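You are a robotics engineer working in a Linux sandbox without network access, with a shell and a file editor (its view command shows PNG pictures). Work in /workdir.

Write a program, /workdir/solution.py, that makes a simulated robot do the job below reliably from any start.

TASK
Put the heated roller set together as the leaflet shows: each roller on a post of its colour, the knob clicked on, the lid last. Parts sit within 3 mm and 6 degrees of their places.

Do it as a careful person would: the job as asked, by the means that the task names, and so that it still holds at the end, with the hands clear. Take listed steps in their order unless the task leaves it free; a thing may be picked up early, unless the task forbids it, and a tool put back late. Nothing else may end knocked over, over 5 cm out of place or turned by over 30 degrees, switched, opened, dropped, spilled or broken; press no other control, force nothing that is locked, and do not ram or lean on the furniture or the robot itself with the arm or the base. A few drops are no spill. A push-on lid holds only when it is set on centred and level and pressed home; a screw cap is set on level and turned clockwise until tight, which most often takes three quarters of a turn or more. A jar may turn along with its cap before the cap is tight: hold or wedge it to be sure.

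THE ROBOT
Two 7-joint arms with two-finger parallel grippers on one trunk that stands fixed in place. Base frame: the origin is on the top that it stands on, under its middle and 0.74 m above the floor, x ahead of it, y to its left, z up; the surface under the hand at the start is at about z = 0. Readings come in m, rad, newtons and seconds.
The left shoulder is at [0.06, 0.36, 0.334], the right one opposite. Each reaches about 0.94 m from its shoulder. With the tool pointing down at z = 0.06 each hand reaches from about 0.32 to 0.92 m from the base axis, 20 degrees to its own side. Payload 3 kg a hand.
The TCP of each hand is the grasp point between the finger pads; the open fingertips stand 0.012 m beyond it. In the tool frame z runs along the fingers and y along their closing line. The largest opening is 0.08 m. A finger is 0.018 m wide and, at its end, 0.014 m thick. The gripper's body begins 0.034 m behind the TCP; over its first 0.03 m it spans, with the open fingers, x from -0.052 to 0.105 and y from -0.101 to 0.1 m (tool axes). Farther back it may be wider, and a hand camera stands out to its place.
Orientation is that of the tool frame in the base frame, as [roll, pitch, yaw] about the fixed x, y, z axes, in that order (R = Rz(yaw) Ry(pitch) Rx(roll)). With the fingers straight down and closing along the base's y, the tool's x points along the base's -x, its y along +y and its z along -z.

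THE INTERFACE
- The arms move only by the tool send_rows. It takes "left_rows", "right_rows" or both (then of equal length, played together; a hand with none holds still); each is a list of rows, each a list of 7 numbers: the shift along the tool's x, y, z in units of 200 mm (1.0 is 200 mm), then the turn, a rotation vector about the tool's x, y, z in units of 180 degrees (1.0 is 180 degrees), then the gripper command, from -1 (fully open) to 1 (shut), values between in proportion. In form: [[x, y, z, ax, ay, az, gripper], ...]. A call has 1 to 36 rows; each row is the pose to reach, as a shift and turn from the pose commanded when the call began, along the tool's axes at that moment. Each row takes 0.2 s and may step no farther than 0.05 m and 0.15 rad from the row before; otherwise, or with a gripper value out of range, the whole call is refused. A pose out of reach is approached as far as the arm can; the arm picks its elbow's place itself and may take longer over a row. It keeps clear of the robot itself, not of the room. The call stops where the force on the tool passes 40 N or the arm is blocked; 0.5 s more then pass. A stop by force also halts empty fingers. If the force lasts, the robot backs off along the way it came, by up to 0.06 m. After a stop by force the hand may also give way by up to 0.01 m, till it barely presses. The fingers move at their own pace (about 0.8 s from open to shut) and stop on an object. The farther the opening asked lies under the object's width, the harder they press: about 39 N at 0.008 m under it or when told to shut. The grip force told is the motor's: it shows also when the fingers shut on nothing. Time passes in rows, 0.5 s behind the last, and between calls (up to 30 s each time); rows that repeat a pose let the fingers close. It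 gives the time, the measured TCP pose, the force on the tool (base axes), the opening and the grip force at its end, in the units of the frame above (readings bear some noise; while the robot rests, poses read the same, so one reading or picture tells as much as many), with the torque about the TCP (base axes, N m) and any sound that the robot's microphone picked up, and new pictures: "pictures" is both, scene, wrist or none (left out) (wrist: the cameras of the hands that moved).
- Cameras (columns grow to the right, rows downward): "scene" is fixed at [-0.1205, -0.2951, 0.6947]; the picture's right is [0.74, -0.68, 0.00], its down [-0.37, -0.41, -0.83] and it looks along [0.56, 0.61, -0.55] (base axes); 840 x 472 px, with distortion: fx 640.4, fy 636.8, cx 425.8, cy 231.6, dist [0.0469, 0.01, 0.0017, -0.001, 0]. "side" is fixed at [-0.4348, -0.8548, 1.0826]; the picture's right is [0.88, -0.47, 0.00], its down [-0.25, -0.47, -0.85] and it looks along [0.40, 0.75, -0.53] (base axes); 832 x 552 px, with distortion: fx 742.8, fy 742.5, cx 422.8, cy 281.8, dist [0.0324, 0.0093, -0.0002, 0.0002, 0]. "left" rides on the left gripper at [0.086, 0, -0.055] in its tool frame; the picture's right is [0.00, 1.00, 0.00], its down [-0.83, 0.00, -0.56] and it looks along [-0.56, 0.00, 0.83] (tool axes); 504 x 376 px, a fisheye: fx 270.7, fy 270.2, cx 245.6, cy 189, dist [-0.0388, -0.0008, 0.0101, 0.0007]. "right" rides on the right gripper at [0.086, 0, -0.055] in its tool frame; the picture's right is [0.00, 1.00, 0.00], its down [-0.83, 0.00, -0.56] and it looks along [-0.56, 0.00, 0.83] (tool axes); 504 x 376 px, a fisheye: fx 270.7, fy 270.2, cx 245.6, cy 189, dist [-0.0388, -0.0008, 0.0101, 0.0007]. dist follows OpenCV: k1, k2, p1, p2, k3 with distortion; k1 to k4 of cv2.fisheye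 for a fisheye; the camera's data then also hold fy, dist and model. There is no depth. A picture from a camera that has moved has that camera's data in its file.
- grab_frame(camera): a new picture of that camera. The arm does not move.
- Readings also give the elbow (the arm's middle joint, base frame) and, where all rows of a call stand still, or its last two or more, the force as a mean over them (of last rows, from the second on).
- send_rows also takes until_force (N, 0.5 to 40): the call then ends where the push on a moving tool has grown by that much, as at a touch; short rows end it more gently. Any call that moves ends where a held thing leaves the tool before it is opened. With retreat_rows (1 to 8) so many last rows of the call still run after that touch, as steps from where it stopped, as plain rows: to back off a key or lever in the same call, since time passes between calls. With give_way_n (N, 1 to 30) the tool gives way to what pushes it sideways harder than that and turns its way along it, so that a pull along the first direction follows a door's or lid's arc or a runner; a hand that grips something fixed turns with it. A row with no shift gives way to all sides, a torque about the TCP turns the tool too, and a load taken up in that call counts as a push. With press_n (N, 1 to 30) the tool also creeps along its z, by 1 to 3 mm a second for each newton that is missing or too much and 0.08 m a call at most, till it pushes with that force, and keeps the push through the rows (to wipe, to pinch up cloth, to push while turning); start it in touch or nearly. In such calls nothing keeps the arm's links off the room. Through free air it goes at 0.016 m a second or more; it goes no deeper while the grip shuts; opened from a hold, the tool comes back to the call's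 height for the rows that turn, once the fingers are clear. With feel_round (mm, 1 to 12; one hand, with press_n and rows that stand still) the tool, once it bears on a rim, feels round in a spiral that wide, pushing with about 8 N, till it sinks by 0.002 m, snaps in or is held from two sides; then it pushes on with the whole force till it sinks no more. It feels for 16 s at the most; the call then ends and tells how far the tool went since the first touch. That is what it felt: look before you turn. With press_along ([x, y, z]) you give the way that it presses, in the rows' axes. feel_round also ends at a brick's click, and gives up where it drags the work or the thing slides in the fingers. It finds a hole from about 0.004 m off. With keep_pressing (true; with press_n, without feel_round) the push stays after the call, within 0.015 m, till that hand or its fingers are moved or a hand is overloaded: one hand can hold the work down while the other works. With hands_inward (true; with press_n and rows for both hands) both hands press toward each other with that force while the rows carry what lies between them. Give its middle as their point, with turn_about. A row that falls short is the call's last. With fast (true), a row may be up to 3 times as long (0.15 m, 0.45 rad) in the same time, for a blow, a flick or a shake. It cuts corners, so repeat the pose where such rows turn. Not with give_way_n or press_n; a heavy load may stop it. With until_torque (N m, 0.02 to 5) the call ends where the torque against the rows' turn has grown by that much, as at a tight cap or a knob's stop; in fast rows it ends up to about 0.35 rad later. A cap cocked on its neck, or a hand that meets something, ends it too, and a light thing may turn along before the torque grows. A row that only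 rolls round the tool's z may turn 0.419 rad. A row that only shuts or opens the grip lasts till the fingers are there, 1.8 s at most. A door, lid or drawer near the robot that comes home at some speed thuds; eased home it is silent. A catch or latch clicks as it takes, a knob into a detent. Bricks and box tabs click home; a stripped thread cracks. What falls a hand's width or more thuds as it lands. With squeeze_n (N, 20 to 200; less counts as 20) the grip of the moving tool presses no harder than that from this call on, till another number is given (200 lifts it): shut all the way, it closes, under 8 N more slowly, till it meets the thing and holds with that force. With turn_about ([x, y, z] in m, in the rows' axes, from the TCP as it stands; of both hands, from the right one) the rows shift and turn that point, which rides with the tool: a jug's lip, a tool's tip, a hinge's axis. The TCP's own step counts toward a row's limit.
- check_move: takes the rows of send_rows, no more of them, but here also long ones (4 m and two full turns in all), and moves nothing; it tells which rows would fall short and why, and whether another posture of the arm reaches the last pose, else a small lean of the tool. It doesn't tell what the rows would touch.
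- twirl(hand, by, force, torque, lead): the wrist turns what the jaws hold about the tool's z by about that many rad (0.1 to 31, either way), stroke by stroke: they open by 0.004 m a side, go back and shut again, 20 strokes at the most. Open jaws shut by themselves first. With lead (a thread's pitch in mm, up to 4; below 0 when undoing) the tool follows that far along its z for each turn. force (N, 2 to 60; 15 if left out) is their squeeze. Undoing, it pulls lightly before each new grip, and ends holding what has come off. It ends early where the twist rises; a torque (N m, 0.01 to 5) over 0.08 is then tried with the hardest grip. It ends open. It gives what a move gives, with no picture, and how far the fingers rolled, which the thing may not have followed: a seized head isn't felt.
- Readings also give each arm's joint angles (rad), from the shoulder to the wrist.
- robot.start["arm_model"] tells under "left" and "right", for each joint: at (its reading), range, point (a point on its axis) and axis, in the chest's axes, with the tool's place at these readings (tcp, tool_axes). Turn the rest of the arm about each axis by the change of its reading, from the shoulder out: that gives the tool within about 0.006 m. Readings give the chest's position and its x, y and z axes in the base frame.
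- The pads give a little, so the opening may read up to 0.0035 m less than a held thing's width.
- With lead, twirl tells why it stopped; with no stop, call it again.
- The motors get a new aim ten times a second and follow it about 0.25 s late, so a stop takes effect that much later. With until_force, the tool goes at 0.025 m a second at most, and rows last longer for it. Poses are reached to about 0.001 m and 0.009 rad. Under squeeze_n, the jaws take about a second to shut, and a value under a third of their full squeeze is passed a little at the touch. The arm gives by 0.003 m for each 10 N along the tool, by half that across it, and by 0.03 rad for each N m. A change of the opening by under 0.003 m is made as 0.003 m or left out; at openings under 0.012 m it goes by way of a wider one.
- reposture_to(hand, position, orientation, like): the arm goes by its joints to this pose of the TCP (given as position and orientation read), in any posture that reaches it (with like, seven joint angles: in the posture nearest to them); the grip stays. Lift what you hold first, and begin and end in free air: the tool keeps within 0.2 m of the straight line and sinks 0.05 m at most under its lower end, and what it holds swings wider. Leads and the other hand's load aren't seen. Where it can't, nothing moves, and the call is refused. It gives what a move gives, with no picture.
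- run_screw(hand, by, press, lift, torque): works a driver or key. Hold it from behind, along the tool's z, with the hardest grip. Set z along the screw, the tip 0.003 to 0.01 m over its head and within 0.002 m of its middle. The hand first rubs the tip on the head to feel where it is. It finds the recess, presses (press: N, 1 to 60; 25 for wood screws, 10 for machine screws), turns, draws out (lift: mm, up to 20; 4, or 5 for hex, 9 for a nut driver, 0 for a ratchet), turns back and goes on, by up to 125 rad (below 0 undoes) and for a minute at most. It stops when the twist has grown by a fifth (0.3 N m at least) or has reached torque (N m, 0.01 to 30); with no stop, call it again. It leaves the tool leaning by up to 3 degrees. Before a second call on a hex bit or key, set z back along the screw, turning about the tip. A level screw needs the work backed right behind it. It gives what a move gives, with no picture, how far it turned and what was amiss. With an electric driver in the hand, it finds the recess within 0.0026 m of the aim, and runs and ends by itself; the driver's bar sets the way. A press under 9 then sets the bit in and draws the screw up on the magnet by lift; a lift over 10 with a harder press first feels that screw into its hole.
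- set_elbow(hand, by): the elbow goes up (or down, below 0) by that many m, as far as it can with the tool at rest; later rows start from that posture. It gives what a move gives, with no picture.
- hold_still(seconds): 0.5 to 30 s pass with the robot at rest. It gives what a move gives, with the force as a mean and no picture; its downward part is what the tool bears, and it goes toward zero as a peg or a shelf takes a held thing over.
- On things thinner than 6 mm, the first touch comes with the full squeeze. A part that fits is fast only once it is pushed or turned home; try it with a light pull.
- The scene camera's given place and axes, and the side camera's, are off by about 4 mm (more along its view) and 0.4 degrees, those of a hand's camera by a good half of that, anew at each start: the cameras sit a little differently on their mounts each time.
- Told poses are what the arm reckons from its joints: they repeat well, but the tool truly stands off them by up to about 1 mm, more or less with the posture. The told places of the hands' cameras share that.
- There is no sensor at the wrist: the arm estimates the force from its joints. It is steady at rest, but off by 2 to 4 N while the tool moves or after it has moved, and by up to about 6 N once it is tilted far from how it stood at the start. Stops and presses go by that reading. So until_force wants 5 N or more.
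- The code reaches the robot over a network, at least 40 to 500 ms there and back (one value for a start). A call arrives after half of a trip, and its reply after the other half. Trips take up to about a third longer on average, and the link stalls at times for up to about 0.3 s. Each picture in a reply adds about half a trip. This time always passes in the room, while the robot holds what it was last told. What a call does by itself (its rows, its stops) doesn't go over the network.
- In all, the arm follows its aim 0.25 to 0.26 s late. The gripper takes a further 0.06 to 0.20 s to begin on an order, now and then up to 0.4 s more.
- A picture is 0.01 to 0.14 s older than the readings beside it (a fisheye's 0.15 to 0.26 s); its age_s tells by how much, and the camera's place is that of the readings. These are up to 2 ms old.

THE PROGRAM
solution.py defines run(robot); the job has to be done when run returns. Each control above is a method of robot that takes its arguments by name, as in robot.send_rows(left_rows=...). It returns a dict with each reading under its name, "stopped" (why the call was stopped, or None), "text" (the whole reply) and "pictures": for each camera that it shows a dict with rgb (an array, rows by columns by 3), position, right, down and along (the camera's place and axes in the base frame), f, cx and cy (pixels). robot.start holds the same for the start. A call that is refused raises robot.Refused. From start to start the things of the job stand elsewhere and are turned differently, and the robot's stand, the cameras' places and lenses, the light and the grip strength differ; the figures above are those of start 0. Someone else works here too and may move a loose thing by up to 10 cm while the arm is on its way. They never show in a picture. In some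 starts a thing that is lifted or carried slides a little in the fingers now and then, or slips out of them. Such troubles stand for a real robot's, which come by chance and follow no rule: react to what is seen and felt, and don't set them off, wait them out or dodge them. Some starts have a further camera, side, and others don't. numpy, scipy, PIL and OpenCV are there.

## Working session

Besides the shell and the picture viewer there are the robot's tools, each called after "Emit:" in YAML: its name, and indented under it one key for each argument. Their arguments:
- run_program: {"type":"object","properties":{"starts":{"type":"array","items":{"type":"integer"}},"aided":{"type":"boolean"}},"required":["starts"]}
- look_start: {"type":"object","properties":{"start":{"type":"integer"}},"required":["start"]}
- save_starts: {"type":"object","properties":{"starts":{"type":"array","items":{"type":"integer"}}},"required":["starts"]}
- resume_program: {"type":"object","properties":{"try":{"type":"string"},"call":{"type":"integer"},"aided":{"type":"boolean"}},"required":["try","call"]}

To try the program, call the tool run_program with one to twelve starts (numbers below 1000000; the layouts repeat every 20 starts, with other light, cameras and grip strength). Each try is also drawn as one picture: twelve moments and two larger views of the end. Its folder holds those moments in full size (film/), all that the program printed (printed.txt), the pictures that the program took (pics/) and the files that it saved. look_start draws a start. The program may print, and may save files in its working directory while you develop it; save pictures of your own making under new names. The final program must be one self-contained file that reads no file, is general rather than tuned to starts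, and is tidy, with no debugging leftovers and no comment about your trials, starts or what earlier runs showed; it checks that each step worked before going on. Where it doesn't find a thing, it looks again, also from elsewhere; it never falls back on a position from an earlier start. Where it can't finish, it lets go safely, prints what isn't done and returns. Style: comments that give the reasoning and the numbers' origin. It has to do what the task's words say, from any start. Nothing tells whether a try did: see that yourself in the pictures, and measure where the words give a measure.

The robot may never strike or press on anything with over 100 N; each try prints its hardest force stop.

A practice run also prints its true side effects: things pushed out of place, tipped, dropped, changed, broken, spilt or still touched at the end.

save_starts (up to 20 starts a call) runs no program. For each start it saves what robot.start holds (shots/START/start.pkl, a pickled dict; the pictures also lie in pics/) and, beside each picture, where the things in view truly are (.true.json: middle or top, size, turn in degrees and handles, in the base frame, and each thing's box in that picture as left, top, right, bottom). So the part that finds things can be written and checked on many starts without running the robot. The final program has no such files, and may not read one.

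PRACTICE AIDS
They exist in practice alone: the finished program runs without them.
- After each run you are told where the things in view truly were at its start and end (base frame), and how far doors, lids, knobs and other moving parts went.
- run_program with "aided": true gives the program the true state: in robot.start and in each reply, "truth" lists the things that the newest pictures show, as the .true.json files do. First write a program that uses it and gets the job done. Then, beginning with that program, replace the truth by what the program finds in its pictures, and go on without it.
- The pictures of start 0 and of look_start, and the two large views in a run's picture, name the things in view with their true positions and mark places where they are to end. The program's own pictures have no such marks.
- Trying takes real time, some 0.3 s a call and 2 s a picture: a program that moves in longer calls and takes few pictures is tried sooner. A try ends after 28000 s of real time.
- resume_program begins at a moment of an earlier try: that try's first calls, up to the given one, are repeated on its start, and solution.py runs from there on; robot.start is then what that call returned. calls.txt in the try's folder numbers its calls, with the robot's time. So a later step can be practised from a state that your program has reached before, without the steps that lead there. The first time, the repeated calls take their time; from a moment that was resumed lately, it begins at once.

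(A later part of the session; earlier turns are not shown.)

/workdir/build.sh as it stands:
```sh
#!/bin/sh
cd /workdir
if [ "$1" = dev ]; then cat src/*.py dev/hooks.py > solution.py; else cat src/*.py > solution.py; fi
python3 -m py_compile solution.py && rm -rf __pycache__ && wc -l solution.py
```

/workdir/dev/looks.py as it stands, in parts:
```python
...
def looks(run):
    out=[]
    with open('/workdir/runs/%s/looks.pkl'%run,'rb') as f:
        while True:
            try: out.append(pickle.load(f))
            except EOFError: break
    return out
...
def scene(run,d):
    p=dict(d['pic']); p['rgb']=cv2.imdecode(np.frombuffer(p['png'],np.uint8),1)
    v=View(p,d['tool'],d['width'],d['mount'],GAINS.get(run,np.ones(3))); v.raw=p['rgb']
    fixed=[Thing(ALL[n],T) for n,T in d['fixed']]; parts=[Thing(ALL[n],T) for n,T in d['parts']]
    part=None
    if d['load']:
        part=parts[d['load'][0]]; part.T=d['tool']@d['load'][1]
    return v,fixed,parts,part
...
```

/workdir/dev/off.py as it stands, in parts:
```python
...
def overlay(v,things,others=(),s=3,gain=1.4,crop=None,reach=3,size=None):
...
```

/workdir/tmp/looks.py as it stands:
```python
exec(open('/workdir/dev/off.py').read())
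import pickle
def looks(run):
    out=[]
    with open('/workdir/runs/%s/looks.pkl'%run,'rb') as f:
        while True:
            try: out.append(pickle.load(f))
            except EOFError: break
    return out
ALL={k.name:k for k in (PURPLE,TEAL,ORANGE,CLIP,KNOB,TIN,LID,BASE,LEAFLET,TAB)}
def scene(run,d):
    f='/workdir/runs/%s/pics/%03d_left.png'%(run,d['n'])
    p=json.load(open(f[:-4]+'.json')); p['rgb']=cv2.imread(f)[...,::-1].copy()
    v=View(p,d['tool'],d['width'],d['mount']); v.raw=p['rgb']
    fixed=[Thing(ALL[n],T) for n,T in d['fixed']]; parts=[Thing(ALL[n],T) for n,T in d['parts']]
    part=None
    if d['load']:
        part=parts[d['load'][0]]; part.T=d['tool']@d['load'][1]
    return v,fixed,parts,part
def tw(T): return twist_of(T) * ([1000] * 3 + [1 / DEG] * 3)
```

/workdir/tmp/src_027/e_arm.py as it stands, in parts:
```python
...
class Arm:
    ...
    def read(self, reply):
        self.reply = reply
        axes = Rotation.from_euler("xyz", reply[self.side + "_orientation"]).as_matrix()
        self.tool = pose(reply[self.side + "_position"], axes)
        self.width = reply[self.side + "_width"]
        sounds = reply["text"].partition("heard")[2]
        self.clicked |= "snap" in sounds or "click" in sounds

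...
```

View /workdir/tmp/a.png

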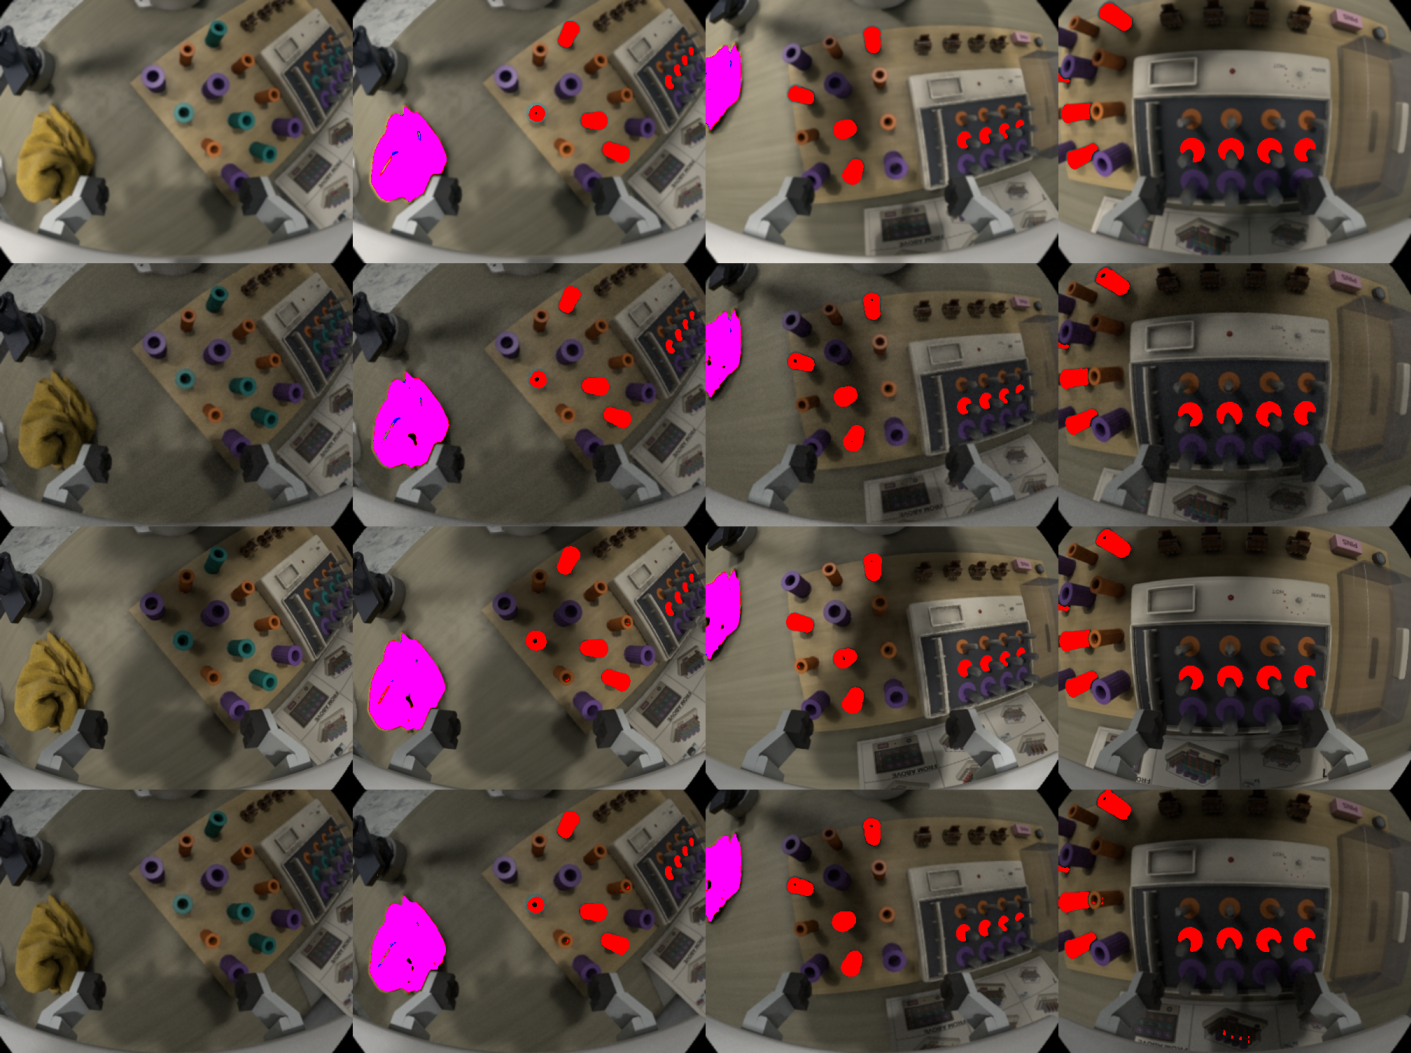

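```bash
cd /workdir && ./build.sh dev && rm -rf tmp/src_030 && cp -r src tmp/src_030
```

```text
1554 solution.py
```

Emit:
run_program:
  starts: [46,47,48,49,50,51,52,53,54,55,56,57]

```text
start 46: the program ran to its end; ended at 975 s after 426 calls; force stops 0; side effects: none; picture: runs/030_start46/film.png
truly, at the start (base frame, m): large heated roller middle [0.225, 0.182, 0.043], turned -90.0 degrees; large heated roller middle [0.297, 0.251, 0.043], turned -90.0 degrees; large heated roller middle [0.441, 0.32, 0.043], turned -90.0 degrees; large heated roller middle [0.441, 0.182, 0.043], turned -90.0 degrees; medium heated roller middle [0.225, 0.32, 0.043], turned -90.0 degrees; medium heated roller middle [0.297, 0.182, 0.043], turned -90.0 degrees; medium heated roller middle [0.369, 0.251, 0.043], turned -90.0 degrees; medium heated roller middle [0.441, 0.251, 0.043], turned -90.0 degrees; small heated roller middle [0.225, 0.251, 0.043], turned -90.0 degrees; small heated roller middle [0.297, 0.32, 0.043], turned -90.0 degrees; small heated roller middle [0.369, 0.32, 0.043], turned -90.0 degrees; small heated roller middle [0.369, 0.182, 0.043], turned -90.0 degrees; claw clip middle [0.24, 0.59, 0.035], turned -90.0 degrees; claw clip middle [0.24, 0.53, 0.035], turned -90.0 degrees; claw clip middle [0.24, 0.47, 0.035], turned -90.0 degrees; claw clip middle [0.24, 0.41, 0.035], turned -90.0 degrees
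truly, at the end (base frame, m): large heated roller middle [0.465, 0.448, 0.083], turned -89.0 degrees; large heated roller middle [0.465, 0.494, 0.083], turned -107.0 degrees; large heated roller middle [0.465, 0.588, 0.083], turned -23.0 degrees; large heated roller middle [0.465, 0.541, 0.083], turned 2.0 degrees; medium heated roller middle [0.423, 0.447, 0.083], turned -53.0 degrees; medium heated roller middle [0.422, 0.495, 0.083], turned -8.0 degrees; medium heated roller middle [0.422, 0.541, 0.083], turned -104.0 degrees; medium heated roller middle [0.423, 0.588, 0.083], turned -23.0 degrees; small heated roller middle [0.385, 0.447, 0.083], turned -52.0 degrees; small heated roller middle [0.384, 0.494, 0.083], turned -81.0 degrees; small heated roller middle [0.384, 0.541, 0.083], turned -61.0 degrees; small heated roller middle [0.384, 0.588, 0.083], turned -31.0 degrees; claw clip middle [0.469, 0.4, 0.075], turned -180.0 degrees; claw clip middle [0.439, 0.4, 0.075], turned 180.0 degrees; claw clip middle [0.41, 0.4, 0.075], turned -180.0 degrees; claw clip middle [0.379, 0.4, 0.075], turned -180.0 degrees
The set is together.

start 47: the program ran to its end; ended at 1052 s after 529 calls; force stops 0; side effects: none; picture: runs/030_start47/film.png
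truly, at the start (base frame, m): large heated roller middle [0.225, 0.182, 0.043], turned -90.0 degrees; large heated roller middle [0.297, 0.251, 0.043], turned -90.0 degrees; large heated roller middle [0.441, 0.32, 0.043], turned -90.0 degrees; large heated roller middle [0.441, 0.182, 0.043], turned -90.0 degrees; medium heated roller middle [0.225, 0.32, 0.043], turned -90.0 degrees; medium heated roller middle [0.297, 0.182, 0.043], turned -90.0 degrees; medium heated roller middle [0.369, 0.251, 0.043], turned -90.0 degrees; medium heated roller middle [0.441, 0.251, 0.043], turned -90.0 degrees; small heated roller middle [0.225, 0.251, 0.043], turned -90.0 degrees; small heated roller middle [0.297, 0.32, 0.043], turned -90.0 degrees; small heated roller middle [0.369, 0.32, 0.043], turned -90.0 degrees; small heated roller middle [0.369, 0.182, 0.043], turned -90.0 degrees; claw clip middle [0.24, 0.59, 0.035], turned -90.0 degrees; claw clip middle [0.24, 0.53, 0.035], turned -90.0 degrees; claw clip middle [0.24, 0.47, 0.035], turned -90.0 degrees; claw clip middle [0.24, 0.41, 0.035], turned -90.0 degrees
truly, at the end (base frame, m): large heated roller middle [0.465, 0.448, 0.083], turned -89.0 degrees; large heated roller middle [0.466, 0.494, 0.083], turned -107.0 degrees; large heated roller middle [0.465, 0.588, 0.083], turned -31.0 degrees; large heated roller middle [0.465, 0.541, 0.083], turned -10.0 degrees; medium heated roller middle [0.422, 0.447, 0.083], turned -128.0 degrees; medium heated roller middle [0.422, 0.494, 0.083], turned -13.0 degrees; medium heated roller middle [0.422, 0.541, 0.083], turned -15.0 degrees; medium heated roller middle [0.422, 0.589, 0.083], turned -38.0 degrees; small heated roller middle [0.384, 0.447, 0.083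], turned -62.0 degrees; small heated roller middle [0.384, 0.494, 0.083], turned -87.0 degrees; small heated roller middle [0.384, 0.541, 0.083], turned -75.0 degrees; small heated roller middle [0.384, 0.588, 0.083], turned -43.0 degrees; claw clip middle [0.469, 0.4, 0.075], turned -180.0 degrees; claw clip middle [0.439, 0.4, 0.075], turned 180.0 degrees; claw clip middle [0.41, 0.4, 0.075], turned 180.0 degrees; claw clip middle [0.38, 0.4, 0.075], turned 0.0 degrees
Setback: the purple roller isn't where it was
Setback: the part slipped out of the fingers
Setback: the part slipped out of the fingers
The set is together.

start 48: the program ran to its end; ended at 884 s after 432 calls; force stops 0; side effects: none; picture: runs/030_start48/film.png
truly, at the start (base frame, m): large heated roller middle [0.225, 0.182, 0.043], turned -90.0 degrees; large heated roller middle [0.297, 0.251, 0.043], turned -90.0 degrees; large heated roller middle [0.441, 0.32, 0.043], turned -90.0 degrees; large heated roller middle [0.441, 0.182, 0.043], turned -90.0 degrees; medium heated roller middle [0.225, 0.32, 0.043], turned -90.0 degrees; medium heated roller middle [0.297, 0.182, 0.043], turned -90.0 degrees; medium heated roller middle [0.369, 0.251, 0.043], turned -90.0 degrees; medium heated roller middle [0.441, 0.251, 0.043], turned -90.0 degrees; small heated roller middle [0.225, 0.251, 0.043], turned -90.0 degrees; small heated roller middle [0.297, 0.32, 0.043], turned -90.0 degrees; small heated roller middle [0.369, 0.32, 0.043], turned -90.0 degrees; small heated roller middle [0.369, 0.182, 0.043], turned -90.0 degrees; claw clip middle [0.24, 0.59, 0.035], turned -90.0 degrees; claw clip middle [0.24, 0.53, 0.035], turned -90.0 degrees; claw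 clip middle [0.24, 0.47, 0.035], turned -90.0 degrees; claw clip middle [0.24, 0.41, 0.035], turned -90.0 degrees
truly, at the end (base frame, m): large heated roller middle [0.465, 0.448, 0.083], turned -101.0 degrees; large heated roller middle [0.466, 0.494, 0.083], turned -107.0 degrees; large heated roller middle [0.465, 0.542, 0.083], turned -27.0 degrees; large heated roller middle [0.465, 0.588, 0.083], turned -8.0 degrees; medium heated roller middle [0.423, 0.447, 0.083], turned -89.0 degrees; medium heated roller middle [0.422, 0.494, 0.083], turned -1.0 degrees; medium heated roller middle [0.422, 0.541, 0.083], turned -18.0 degrees; medium heated roller middle [0.422, 0.588, 0.083], turned -26.0 degrees; small heated roller middle [0.384, 0.447, 0.083], turned -47.0 degrees; small heated roller middle [0.384, 0.494, 0.083], turned -74.0 degrees; small heated roller middle [0.384, 0.541, 0.083], turned -61.0 degrees; small heated roller middle [0.384, 0.588, 0.083], turned -42.0 degrees; claw clip middle [0.47, 0.4, 0.075], turned 180.0 degrees; claw clip middle [0.439, 0.4, 0.075], turned 180.0 degrees; claw clip middle [0.409, 0.4, 0.075], turned 180.0 degrees; claw clip middle [0.379, 0.4, 0.075], turned 0.0 degrees
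The set is together.

start 49: the program ran to its end; ended at 980 s after 490 calls; force stops 0; side effects: none; picture: runs/030_start49/film.png
truly, at the start (base frame, m): large heated roller middle [0.225, 0.182, 0.043], turned -90.0 degrees; large heated roller middle [0.297, 0.251, 0.043], turned -90.0 degrees; large heated roller middle [0.441, 0.32, 0.043], turned -90.0 degrees; large heated roller middle [0.441, 0.182, 0.043], turned -90.0 degrees; medium heated roller middle [0.225, 0.32, 0.043], turned -90.0 degrees; medium heated roller middle [0.297, 0.182, 0.043], turned -90.0 degrees; medium heated roller middle [0.369, 0.251, 0.043], turned -90.0 degrees; medium heated roller middle [0.441, 0.251, 0.043], turned -90.0 degrees; small heated roller middle [0.225, 0.251, 0.043], turned -90.0 degrees; small heated roller middle [0.297, 0.32, 0.043], turned -90.0 degrees; small heated roller middle [0.369, 0.32, 0.043], turned -90.0 degrees; small heated roller middle [0.369, 0.182, 0.043], turned -90.0 degrees; claw clip middle [0.24, 0.59, 0.035], turned -90.0 degrees; claw clip middle [0.24, 0.53, 0.035], turned -90.0 degrees; claw clip middle [0.24, 0.47, 0.035], turned -90.0 degrees; claw clip middle [0.24, 0.41, 0.035], turned -90.0 degrees
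truly, at the end (base frame, m): large heated roller middle [0.465, 0.447, 0.083], turned -99.0 degrees; large heated roller middle [0.466, 0.494, 0.083], turned -109.0 degrees; large heated roller middle [0.465, 0.587, 0.083], turned -26.0 degrees; large heated roller middle [0.465, 0.54, 0.083], turned -8.0 degrees; medium heated roller middle [0.422, 0.447, 0.083], turned -86.0 degrees; medium heated roller middle [0.422, 0.494, 0.083], turned 1.0 degrees; medium heated roller middle [0.422, 0.541, 0.083], turned -19.0 degrees; medium heated roller middle [0.422, 0.588, 0.083], turned -22.0 degrees; small heated roller middle [0.384, 0.447, 0.083], turned -56.0 degrees; small heated roller middle [0.385, 0.494, 0.083], turned -86.0 degrees; small heated roller middle [0.384, 0.541, 0.083], turned -68.0 degrees; small heated roller middle [0.384, 0.587, 0.083], turned -22.0 degrees; claw clip middle [0.47, 0.4, 0.075], turned -180.0 degrees; claw clip middle [0.439, 0.4, 0.075], turned 180.0 degrees; claw clip middle [0.41, 0.4, 0.075], turned 180.0 degrees; claw clip middle [0.38, 0.4, 0.075], turned 0.0 degrees
Setback: the purple roller isn't where it was
Setback: the part slipped out of the fingers
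The set is together.

start 50: the program ran to its end; ended at 891 s after 433 calls; force stops 0; side effects: none; picture: runs/030_start50/film.png
truly, at the start (base frame, m): large heated roller middle [0.225, 0.182, 0.043], turned -90.0 degrees; large heated roller middle [0.297, 0.251, 0.043], turned -90.0 degrees; large heated roller middle [0.441, 0.32, 0.043], turned -90.0 degrees; large heated roller middle [0.441, 0.182, 0.043], turned -90.0 degrees; medium heated roller middle [0.225, 0.32, 0.043], turned -90.0 degrees; medium heated roller middle [0.297, 0.182, 0.043], turned -90.0 degrees; medium heated roller middle [0.369, 0.251, 0.043], turned -90.0 degrees; medium heated roller middle [0.441, 0.251, 0.043], turned -90.0 degrees; small heated roller middle [0.225, 0.251, 0.043], turned -90.0 degrees; small heated roller middle [0.297, 0.32, 0.043], turned -90.0 degrees; small heated roller middle [0.369, 0.32, 0.043], turned -90.0 degrees; small heated roller middle [0.369, 0.182, 0.043], turned -90.0 degrees; claw clip middle [0.24, 0.59, 0.035], turned -90.0 degrees; claw clip middle [0.24, 0.53, 0.035], turned -90.0 degrees; claw clip middle [0.24, 0.47, 0.035], turned -90.0 degrees; claw clip middle [0.24, 0.41, 0.035], turned -90.0 degrees
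truly, at the end (base frame, m): large heated roller middle [0.465, 0.448, 0.083], turned -85.0 degrees; large heated roller middle [0.465, 0.494, 0.083], turned -110.0 degrees; large heated roller middle [0.465, 0.588, 0.083], turned -26.0 degrees; large heated roller middle [0.465, 0.542, 0.083], turned -10.0 degrees; medium heated roller middle [0.422, 0.447, 0.083], turned -59.0 degrees; medium heated roller middle [0.422, 0.494, 0.083], turned 178.0 degrees; medium heated roller middle [0.422, 0.541, 0.083], turned -10.0 degrees; medium heated roller middle [0.423, 0.588, 0.083], turned -28.0 degrees; small heated roller middle [0.384, 0.447, 0.083], turned -64.0 degrees; small heated roller middle [0.384, 0.494, 0.083], turned -79.0 degrees; small heated roller middle [0.384, 0.541, 0.083], turned -61.0 degrees; small heated roller middle [0.384, 0.588, 0.083], turned -29.0 degrees; claw clip middle [0.469, 0.4, 0.075], turned -180.0 degrees; claw clip middle [0.439, 0.4, 0.075], turned 179.0 degrees; claw clip middle [0.409, 0.4, 0.075], turned -180.0 degrees; claw clip middle [0.379, 0.4, 0.075], turned 0.0 degrees
The set is together.

start 51: the program ran to its end; ended at 884 s after 425 calls; force stops 0; side effects: none; picture: runs/030_start51/film.png
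truly, at the start (base frame, m): large heated roller middle [0.225, 0.182, 0.043], turned -90.0 degrees; large heated roller middle [0.297, 0.251, 0.043], turned -90.0 degrees; large heated roller middle [0.441, 0.32, 0.043], turned -90.0 degrees; large heated roller middle [0.441, 0.182, 0.043], turned -90.0 degrees; medium heated roller middle [0.225, 0.32, 0.043], turned -90.0 degrees; medium heated roller middle [0.297, 0.182, 0.043], turned -90.0 degrees; medium heated roller middle [0.369, 0.251, 0.043], turned -90.0 degrees; medium heated roller middle [0.441, 0.251, 0.043], turned -90.0 degrees; small heated roller middle [0.225, 0.251, 0.043], turned -90.0 degrees; small heated roller middle [0.297, 0.32, 0.043], turned -90.0 degrees; small heated roller middle [0.369, 0.32, 0.043], turned -90.0 degrees; small heated roller middle [0.369, 0.182, 0.043], turned -90.0 degrees; claw clip middle [0.24, 0.59, 0.035], turned -90.0 degrees; claw clip middle [0.24, 0.53, 0.035], turned -90.0 degrees; claw clip middle [0.24, 0.47, 0.035], turned -90.0 degrees; claw clip middle [0.24, 0.41, 0.035], turned -90.0 degrees
truly, at the end (base frame, m): large heated roller middle [0.465, 0.448, 0.083], turned -100.0 degrees; large heated roller middle [0.466, 0.494, 0.083], turned -105.0 degrees; large heated roller middle [0.465, 0.541, 0.083], turned -27.0 degrees; large heated roller middle [0.465, 0.588, 0.083], turned -6.0 degrees; medium heated roller middle [0.423, 0.446, 0.083], turned -55.0 degrees; medium heated roller middle [0.422, 0.495, 0.083], turned 173.0 degrees; medium heated roller middle [0.423, 0.541, 0.083], turned -93.0 degrees; medium heated roller middle [0.422, 0.588, 0.083], turned -30.0 degrees; small heated roller middle [0.384, 0.447, 0.083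], turned -58.0 degrees; small heated roller middle [0.384, 0.494, 0.083], turned -81.0 degrees; small heated roller middle [0.385, 0.541, 0.083], turned -70.0 degrees; small heated roller middle [0.384, 0.588, 0.083], turned -37.0 degrees; claw clip middle [0.469, 0.4, 0.075], turned 179.0 degrees; claw clip middle [0.44, 0.4, 0.075], turned 180.0 degrees; claw clip middle [0.41, 0.4, 0.075], turned 180.0 degrees; claw clip middle [0.38, 0.4, 0.075], turned 0.0 degrees
The set is together.

start 52: the program ran to its end; ended at 1017 s after 482 calls; force stops 0; side effects: none; picture: runs/030_start52/film.png
truly, at the start (base frame, m): large heated roller middle [0.225, 0.182, 0.043], turned -90.0 degrees; large heated roller middle [0.297, 0.251, 0.043], turned -90.0 degrees; large heated roller middle [0.441, 0.32, 0.043], turned -90.0 degrees; large heated roller middle [0.441, 0.182, 0.043], turned -90.0 degrees; medium heated roller middle [0.225, 0.32, 0.043], turned -90.0 degrees; medium heated roller middle [0.297, 0.182, 0.043], turned -90.0 degrees; medium heated roller middle [0.369, 0.251, 0.043], turned -90.0 degrees; medium heated roller middle [0.441, 0.251, 0.043], turned -90.0 degrees; small heated roller middle [0.225, 0.251, 0.043], turned -90.0 degrees; small heated roller middle [0.297, 0.32, 0.043], turned -90.0 degrees; small heated roller middle [0.369, 0.32, 0.043], turned -90.0 degrees; small heated roller middle [0.369, 0.182, 0.043], turned -90.0 degrees; claw clip middle [0.24, 0.59, 0.035], turned -90.0 degrees; claw clip middle [0.24, 0.53, 0.035], turned -90.0 degrees; claw clip middle [0.24, 0.47, 0.035], turned -90.0 degrees; claw clip middle [0.24, 0.41, 0.035], turned -90.0 degrees
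truly, at the end (base frame, m): large heated roller middle [0.465, 0.448, 0.083], turned -101.0 degrees; large heated roller middle [0.465, 0.494, 0.083], turned -115.0 degrees; large heated roller middle [0.465, 0.541, 0.083], turned -16.0 degrees; large heated roller middle [0.465, 0.588, 0.083], turned -3.0 degrees; medium heated roller middle [0.423, 0.446, 0.083], turned -87.0 degrees; medium heated roller middle [0.422, 0.494, 0.083], turned -2.0 degrees; medium heated roller middle [0.422, 0.541, 0.083], turned -16.0 degrees; medium heated roller middle [0.422, 0.588, 0.083], turned -33.0 degrees; small heated roller middle [0.384, 0.447, 0.083], turned -51.0 degrees; small heated roller middle [0.384, 0.494, 0.083], turned -78.0 degrees; small heated roller middle [0.384, 0.541, 0.083], turned -66.0 degrees; small heated roller middle [0.384, 0.588, 0.083], turned -45.0 degrees; claw clip middle [0.469, 0.4, 0.075], turned 180.0 degrees; claw clip middle [0.439, 0.4, 0.075], turned 180.0 degrees; claw clip middle [0.41, 0.4, 0.075], turned 180.0 degrees; claw clip middle [0.38, 0.4, 0.075], turned 0.0 degrees
Setback: the part slipped out of the fingers
Setback: the part slipped out of the fingers
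The set is together.

start 53: the program ran to its end; ended at 942 s after 465 calls; force stops 0; side effects: none; picture: runs/030_start53/film.png
truly, at the start (base frame, m): large heated roller middle [0.225, 0.182, 0.043], turned -90.0 degrees; large heated roller middle [0.297, 0.251, 0.043], turned -90.0 degrees; large heated roller middle [0.441, 0.32, 0.043], turned -90.0 degrees; large heated roller middle [0.441, 0.182, 0.043], turned -90.0 degrees; medium heated roller middle [0.225, 0.32, 0.043], turned -90.0 degrees; medium heated roller middle [0.297, 0.182, 0.043], turned -90.0 degrees; medium heated roller middle [0.369, 0.251, 0.043], turned -90.0 degrees; medium heated roller middle [0.441, 0.251, 0.043], turned -90.0 degrees; small heated roller middle [0.225, 0.251, 0.043], turned -90.0 degrees; small heated roller middle [0.297, 0.32, 0.043], turned -90.0 degrees; small heated roller middle [0.369, 0.32, 0.043], turned -90.0 degrees; small heated roller middle [0.369, 0.182, 0.043], turned -90.0 degrees; claw clip middle [0.24, 0.59, 0.035], turned -90.0 degrees; claw clip middle [0.24, 0.53, 0.035], turned -90.0 degrees; claw clip middle [0.24, 0.47, 0.035], turned -90.0 degrees; claw clip middle [0.24, 0.41, 0.035], turned -90.0 degrees
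truly, at the end (base frame, m): large heated roller middle [0.465, 0.448, 0.083], turned -101.0 degrees; large heated roller middle [0.465, 0.494, 0.083], turned 1.0 degrees; large heated roller middle [0.465, 0.541, 0.083], turned -53.0 degrees; large heated roller middle [0.465, 0.588, 0.083], turned 2.0 degrees; medium heated roller middle [0.422, 0.447, 0.083], turned -87.0 degrees; medium heated roller middle [0.423, 0.494, 0.083], turned -95.0 degrees; medium heated roller middle [0.422, 0.541, 0.083], turned -17.0 degrees; medium heated roller middle [0.422, 0.588, 0.083], turned -34.0 degrees; small heated roller middle [0.385, 0.447, 0.083], turned -57.0 degrees; small heated roller middle [0.385, 0.494, 0.083], turned -81.0 degrees; small heated roller middle [0.384, 0.541, 0.083], turned -61.0 degrees; small heated roller middle [0.384, 0.588, 0.083], turned -30.0 degrees; claw clip middle [0.469, 0.4, 0.075], turned -180.0 degrees; claw clip middle [0.44, 0.4, 0.075], turned 180.0 degrees; claw clip middle [0.41, 0.4, 0.075], turned 180.0 degrees; claw clip middle [0.38, 0.4, 0.075], turned 0.0 degrees
Setback: the purple roller isn't where it was
The set is together.

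start 54: the program ran to its end; ended at 913 s after 449 calls; force stops 0; side effects: none; picture: runs/030_start54/film.png
truly, at the start (base frame, m): large heated roller middle [0.225, 0.182, 0.043], turned -90.0 degrees; large heated roller middle [0.297, 0.251, 0.043], turned -90.0 degrees; large heated roller middle [0.441, 0.32, 0.043], turned -90.0 degrees; large heated roller middle [0.441, 0.182, 0.043], turned -90.0 degrees; medium heated roller middle [0.225, 0.32, 0.043], turned -90.0 degrees; medium heated roller middle [0.297, 0.182, 0.043], turned -90.0 degrees; medium heated roller middle [0.369, 0.251, 0.043], turned -90.0 degrees; medium heated roller middle [0.441, 0.251, 0.043], turned -90.0 degrees; small heated roller middle [0.225, 0.251, 0.043], turned -90.0 degrees; small heated roller middle [0.297, 0.32, 0.043], turned -90.0 degrees; small heated roller middle [0.369, 0.32, 0.043], turned -90.0 degrees; small heated roller middle [0.369, 0.182, 0.043], turned -90.0 degrees; claw clip middle [0.24, 0.59, 0.035], turned -90.0 degrees; claw clip middle [0.24, 0.53, 0.035], turned -90.0 degrees; claw clip middle [0.24, 0.47, 0.035], turned -90.0 degrees; claw clip middle [0.24, 0.41, 0.035], turned -90.0 degrees
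truly, at the end (base frame, m): large heated roller middle [0.465, 0.447, 0.083], turned -103.0 degrees; large heated roller middle [0.465, 0.493, 0.083], turned -114.0 degrees; large heated roller middle [0.465, 0.588, 0.083], turned -21.0 degrees; large heated roller middle [0.466, 0.54, 0.083], turned 49.0 degrees; medium heated roller middle [0.423, 0.446, 0.083], turned -78.0 degrees; medium heated roller middle [0.422, 0.494, 0.083], turned 0.0 degrees; medium heated roller middle [0.422, 0.54, 0.083], turned -4.0 degrees; medium heated roller middle [0.422, 0.588, 0.083], turned -28.0 degrees; small heated roller middle [0.384, 0.447, 0.083], turned -53.0 degrees; small heated roller middle [0.384, 0.494, 0.083], turned -63.0 degrees; small heated roller middle [0.385, 0.541, 0.083], turned -69.0 degrees; small heated roller middle [0.384, 0.588, 0.083], turned -62.0 degrees; claw clip middle [0.47, 0.4, 0.075], turned 180.0 degrees; claw clip middle [0.439, 0.4, 0.075], turned 180.0 degrees; claw clip middle [0.41, 0.4, 0.075], turned 180.0 degrees; claw clip middle [0.379, 0.4, 0.075], turned 0.0 degrees
Setback: the purple roller isn't where it was
The set is together.

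start 55: the program ran to its end; ended at 881 s after 426 calls; force stops 0; side effects: none; picture: runs/030_start55/film.png
truly, at the start (base frame, m): large heated roller middle [0.225, 0.182, 0.043], turned -90.0 degrees; large heated roller middle [0.297, 0.251, 0.043], turned -90.0 degrees; large heated roller middle [0.441, 0.32, 0.043], turned -90.0 degrees; large heated roller middle [0.441, 0.182, 0.043], turned -90.0 degrees; medium heated roller middle [0.225, 0.32, 0.043], turned -90.0 degrees; medium heated roller middle [0.297, 0.182, 0.043], turned -90.0 degrees; medium heated roller middle [0.369, 0.251, 0.043], turned -90.0 degrees; medium heated roller middle [0.441, 0.251, 0.043], turned -90.0 degrees; small heated roller middle [0.225, 0.251, 0.043], turned -90.0 degrees; small heated roller middle [0.297, 0.32, 0.043], turned -90.0 degrees; small heated roller middle [0.369, 0.32, 0.043], turned -90.0 degrees; small heated roller middle [0.369, 0.182, 0.043], turned -90.0 degrees; claw clip middle [0.24, 0.59, 0.035], turned -90.0 degrees; claw clip middle [0.24, 0.53, 0.035], turned -90.0 degrees; claw clip middle [0.24, 0.47, 0.035], turned -90.0 degrees; claw clip middle [0.24, 0.41, 0.035], turned -90.0 degrees
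truly, at the end (base frame, m): large heated roller middle [0.465, 0.448, 0.083], turned -96.0 degrees; large heated roller middle [0.466, 0.494, 0.083], turned -105.0 degrees; large heated roller middle [0.466, 0.588, 0.083], turned -26.0 degrees; large heated roller middle [0.465, 0.541, 0.083], turned -13.0 degrees; medium heated roller middle [0.423, 0.447, 0.083], turned -60.0 degrees; medium heated roller middle [0.423, 0.494, 0.083], turned -85.0 degrees; medium heated roller middle [0.422, 0.541, 0.083], turned -16.0 degrees; medium heated roller middle [0.423, 0.588, 0.083], turned -29.0 degrees; small heated roller middle [0.385, 0.447, 0.083], turned -50.0 degrees; small heated roller middle [0.385, 0.493, 0.083], turned -77.0 degrees; small heated roller middle [0.384, 0.541, 0.083], turned -68.0 degrees; small heated roller middle [0.384, 0.588, 0.083], turned -86.0 degrees; claw clip middle [0.469, 0.4, 0.075], turned -180.0 degrees; claw clip middle [0.439, 0.4, 0.075], turned 180.0 degrees; claw clip middle [0.41, 0.4, 0.075], turned -180.0 degrees; claw clip middle [0.38, 0.4, 0.075], turned 0.0 degrees
The set is together.

start 56: the program ran to its end; ended at 900 s after 444 calls; force stops 0; side effects: none; picture: runs/030_start56/film.png
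truly, at the start (base frame, m): large heated roller middle [0.225, 0.182, 0.043], turned -90.0 degrees; large heated roller middle [0.297, 0.251, 0.043], turned -90.0 degrees; large heated roller middle [0.441, 0.32, 0.043], turned -90.0 degrees; large heated roller middle [0.441, 0.182, 0.043], turned -90.0 degrees; medium heated roller middle [0.225, 0.32, 0.043], turned -90.0 degrees; medium heated roller middle [0.297, 0.182, 0.043], turned -90.0 degrees; medium heated roller middle [0.369, 0.251, 0.043], turned -90.0 degrees; medium heated roller middle [0.441, 0.251, 0.043], turned -90.0 degrees; small heated roller middle [0.225, 0.251, 0.043], turned -90.0 degrees; small heated roller middle [0.297, 0.32, 0.043], turned -90.0 degrees; small heated roller middle [0.369, 0.32, 0.043], turned -90.0 degrees; small heated roller middle [0.369, 0.182, 0.043], turned -90.0 degrees; claw clip middle [0.24, 0.59, 0.035], turned -90.0 degrees; claw clip middle [0.24, 0.53, 0.035], turned -90.0 degrees; claw clip middle [0.24, 0.47, 0.035], turned -90.0 degrees; claw clip middle [0.24, 0.41, 0.035], turned -90.0 degrees
truly, at the end (base frame, m): large heated roller middle [0.465, 0.448, 0.083], turned -82.0 degrees; large heated roller middle [0.465, 0.494, 0.083], turned -108.0 degrees; large heated roller middle [0.465, 0.541, 0.083], turned -29.0 degrees; large heated roller middle [0.466, 0.588, 0.083], turned -1.0 degrees; medium heated roller middle [0.423, 0.447, 0.083], turned -90.0 degrees; medium heated roller middle [0.422, 0.494, 0.083], turned -3.0 degrees; medium heated roller middle [0.421, 0.541, 0.083], turned -7.0 degrees; medium heated roller middle [0.422, 0.588, 0.083], turned -30.0 degrees; small heated roller middle [0.383, 0.447, 0.083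], turned -63.0 degrees; small heated roller middle [0.384, 0.494, 0.083], turned -73.0 degrees; small heated roller middle [0.384, 0.541, 0.083], turned -63.0 degrees; small heated roller middle [0.384, 0.588, 0.083], turned -40.0 degrees; claw clip middle [0.469, 0.4, 0.075], turned 180.0 degrees; claw clip middle [0.439, 0.4, 0.075], turned 180.0 degrees; claw clip middle [0.409, 0.4, 0.075], turned 180.0 degrees; claw clip middle [0.379, 0.4, 0.075], turned 0.0 degrees
The set is together.

start 57: the program ran to its end; ended at 911 s after 458 calls; force stops 0; side effects: none; picture: runs/030_start57/film.png
truly, at the start (base frame, m): large heated roller middle [0.225, 0.182, 0.043], turned -90.0 degrees; large heated roller middle [0.297, 0.251, 0.043], turned -90.0 degrees; large heated roller middle [0.441, 0.32, 0.043], turned -90.0 degrees; large heated roller middle [0.441, 0.182, 0.043], turned -90.0 degrees; medium heated roller middle [0.225, 0.32, 0.043], turned -90.0 degrees; medium heated roller middle [0.297, 0.182, 0.043], turned -90.0 degrees; medium heated roller middle [0.369, 0.251, 0.043], turned -90.0 degrees; medium heated roller middle [0.441, 0.251, 0.043], turned -90.0 degrees; small heated roller middle [0.225, 0.251, 0.043], turned -90.0 degrees; small heated roller middle [0.297, 0.32, 0.043], turned -90.0 degrees; small heated roller middle [0.369, 0.32, 0.043], turned -90.0 degrees; small heated roller middle [0.369, 0.182, 0.043], turned -90.0 degrees; claw clip middle [0.24, 0.59, 0.035], turned -90.0 degrees; claw clip middle [0.24, 0.53, 0.035], turned -90.0 degrees; claw clip middle [0.24, 0.47, 0.035], turned -90.0 degrees; claw clip middle [0.24, 0.41, 0.035], turned -90.0 degrees
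truly, at the end (base frame, m): large heated roller middle [0.465, 0.448, 0.083], turned -97.0 degrees; large heated roller middle [0.465, 0.494, 0.083], turned -102.0 degrees; large heated roller middle [0.465, 0.588, 0.083], turned -21.0 degrees; large heated roller middle [0.465, 0.541, 0.083], turned -12.0 degrees; medium heated roller middle [0.422, 0.447, 0.083], turned -90.0 degrees; medium heated roller middle [0.422, 0.494, 0.083], turned -4.0 degrees; medium heated roller middle [0.422, 0.541, 0.083], turned -10.0 degrees; medium heated roller middle [0.422, 0.588, 0.083], turned -29.0 degrees; small heated roller middle [0.384, 0.446, 0.083], turned -57.0 degrees; small heated roller middle [0.384, 0.494, 0.083], turned -84.0 degrees; small heated roller middle [0.384, 0.541, 0.083], turned -71.0 degrees; small heated roller middle [0.384, 0.588, 0.083], turned -24.0 degrees; claw clip middle [0.469, 0.4, 0.075], turned -180.0 degrees; claw clip middle [0.439, 0.4, 0.075], turned 180.0 degrees; claw clip middle [0.41, 0.4, 0.075], turned 180.0 degrees; claw clip middle [0.379, 0.4, 0.075], turned 0.0 degrees
Setback: the part slipped out of the fingers
The set is together.
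```

```bash
cd /workdir && cat tmp/t_end.py && python3 dev/digest.py $(cd runs; ls -d 030_*) | cut -c1-230
```

```text
exec(open('/workdir/dev/looks.py').read())
rows=[]
for run in sys.argv[1:]:
    D=looks(run); ims=[]
    surv=[d for d in D if d['stage']=='survey'][-4:]
    for d,c in [(surv[1],[.36,.495,.07]),(surv[2],[.36,.495,.07]),(D[-1],[.40,.495,.08])]:
        v,fixed,parts,held=scene(run,d)
        ims.append(overlay(v,[],s=2,crop=c,size=230,gain=1.5))
    rows.append(np.hstack(ims))
cv2.imwrite('tmp/a.png',np.vstack(rows))
== 030_start46
   #287 clip [398. 237. 38.] yaw -20 lean 0 -> [409. 400. 77.] yaw 0 lean -0 final cost 1.5 w19 tcp [ 0. 0. 50 | touches 1 by[0.5, 0.1, 3.3, -0.1, -0.5, 0.0]
PRINT #426 The set is together.
END calls 426 cpu 123 real 1362
== 030_start47
   #34 purple roller [441. 182. 46.] yaw -34 lean -0 -> [465. 588. 85.] yaw 45 lean 0 final cost 0.1 w35 tcp [ | touches 0 purple:0.09/159
PRINT #41 Setback: the purple roller isn't where it was
STOPPED #67 stopped in row 8 (left hand): the held thing left the tool; the commanded pose is now the measured one [0.5112, 0.3339, 0.1742] 0.0 : thud
PRINT #67 Setback: the part slipped out of the fingers
STOPPED #217 stopped in row 4 (left hand): the held thing left the tool; the commanded pose is now the measured one [0.2786, 0.3303, 0.1907] 0.0 : thud
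PRINT #217 Setback: the part slipped out of the fingers
   #329 clip [241. 590. 37.] yaw 92 lean 15 -> [469. 400. 78.] yaw 0 lean 15 final cost 5.1 w19 tcp [-2. 0. 50 | touches 1 clip:0.57/37
   #506 lid [385. 728. 60.] yaw 2 lean 0 -> [424. 495. 100.] yaw 90 lean 0 final cost 0.8 w16 tcp [ 0. 0. 89.] | touches 2
PRINT #529 The set is together.
END calls 529 cpu 150 real 1421
== 030_start48
   #101 teal roller [441. 251. 44.] yaw -34 lean -0 -> [422. 588. 83.] yaw 30 lean 0 final cost 0.0 w29 tcp [  | touches 2
PRINT #432 The set is together.
END calls 432 cpu 126 real 1306
== 030_start49
   #53 purple roller [441. 182. 46.] yaw -46 lean -0 -> [465. 541. 85.] yaw 45 lean 0 final cost 1.1 w35 tcp [ | touches 0 purple:0.00/163
PRINT #57 Setback: the purple roller isn't where it was
STOPPED #336 stopped in row 6 (left hand): the held thing left the tool; the commanded pose is now the measured one [0.3976, 0.238, 0.1649] 0.0 : thud
PRINT #336 Setback: the part slipped out of the fingers
PRINT #490 The set is together.
END calls 490 cpu 142 real 1356
== 030_start50
   #233 clip [240. 590. 36.] yaw 90 lean 15 -> [470. 400. 77.] yaw -0 lean 15 final cost 5.0 w19 tcp [-2. 0. 5 | touches 1 clip:0.59/42
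PRINT #433 The set is together.
END calls 433 cpu 126 real 1268
== 030_start51
PRINT #425 The set is together.
END calls 425 cpu 125 real 1254
== 030_start52
PRINT #312 Setback: the part slipped out of the fingers
STOPPED #359 stopped in row 9 (left hand): the held thing left the tool; the commanded pose is now the measured one [0.4, 0.3001, 0.1596] 0.0 : thud
PRINT #359 Setback: the part slipped out of the fingers
   #461 lid [386. 728. 59.] yaw 4 lean -0 -> [424. 494. 100.] yaw 90 lean 0 final cost 0.8 w16 tcp [ 0. 0. 89. | touches 1 by[-1.0, 0.1, 4.0, -0.0, -0.0, 0.1]
PRINT #482 The set is together.
END calls 482 cpu 137 real 1365
== 030_start53
   #50 purple roller [441. 320. 44.] yaw -28 lean -0 -> [466. 541. 84.] yaw 45 lean -0 final cost 1.1 w35 tcp  | touches 0 purple:0.11/156 by[3.8, 0.8, 0.0, -0.0, 0.0, -0.7]
PRINT #54 Setback: the purple roller isn't where it was
   #355 clip [398. 237. 36.] yaw -110 lean 5 -> [380. 400. 76.] yaw -0 lean 5 final cost 2.0 w19 tcp [-0. 0. 4 | touches 2
   #443 lid [386. 728. 59.] yaw 1 lean -0 -> [424. 495. 99.] yaw 90 lean 0 final cost 0.8 w16 tcp [ 0. 0. 89.] | touches 2
PRINT #465 The set is together.
END calls 465 cpu 136 real 1352
== 030_start54
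   #34 purple roller [441. 182. 45.] yaw -47 lean -0 -> [465. 588. 85.] yaw 45 lean -0 final cost 0.1 w35 tcp  | touches 0 purple:0.00/150
PRINT #38 Setback: the purple roller isn't where it was
   #359 knob [221. 765. 22.] yaw 1 lean -10 -> [328. 575. 62.] yaw -0 lean -10 final cost 4.3 w26 tcp [-1. 0.  | touches 1 knob:0.59/82
PRINT #449 The set is together.
END calls 449 cpu 134 real 1271
== 030_start55
PRINT #426 The set is together.
END calls 426 cpu 126 real 1289
== 030_start56
PRINT #444 The set is together.
END calls 444 cpu 125 real 1295
== 030_start57
   #246 clip [242. 530. 36.] yaw 92 lean 30 -> [398. 237. 36.] yaw -20 lean 30 STAGE cost 13.5 w19 tcp [ 2. 0. | touches 1 by[-2.8, 0.5, -0.0, -0.0, 0.0, -2.6]
PRINT #289 Setback: the part slipped out of the fingers
   #369 knob [221. 766. 20.] yaw 9 lean -15 -> [329. 575. 61.] yaw -30 lean -15 final cost 4.2 w26 tcp [-2. -1 | touches 1 knob:0.56/83
   #436 lid [386. 730. 59.] yaw 5 lean -0 -> [424. 495. 99.] yaw 90 lean 0 final cost 0.8 w16 tcp [ 0. 0. 89.] | touches 1 by[-0.4, -3.1, 0.0, 0.0, 0.0, -5.8]
PRINT #458 The set is together.
END calls 458 cpu 144 real 1317
```

```bash
cd /workdir && cat > tmp/t_end2.py <<'E'
exec(open('/workdir/dev/looks.py').read())
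tiles=[]
for run in sys.argv[1:]:
    D=looks(run)
    surv=[d for d in D if d['stage']=='survey'][-4:]
    ims=[]
    for d,c in [(surv[1],[.36,.495,.07]),(D[-1],[.40,.495,.08])]:
        v,fixed,parts,held=scene(run,d)
        ims.append(cv2.resize(overlay(v,[],s=2,crop=c,size=200,gain=1.5),(280,280),interpolation=cv2.INTER_AREA))
    t=np.hstack(ims); cv2.putText(t,run[-4:],(4,16),0,.6,(0,255,255),2); tiles.append(t)
while len(tiles)%3: tiles.append(0*tiles[0])
cv2.imwrite('tmp/a.png',np.vstack([np.hstack(tiles[i:i+3]) for i in range(0,len(tiles),3)]))
E
python3 tmp/t_end2.py $(cd runs; ls -d 030_*)
```

```text
(no output)
```

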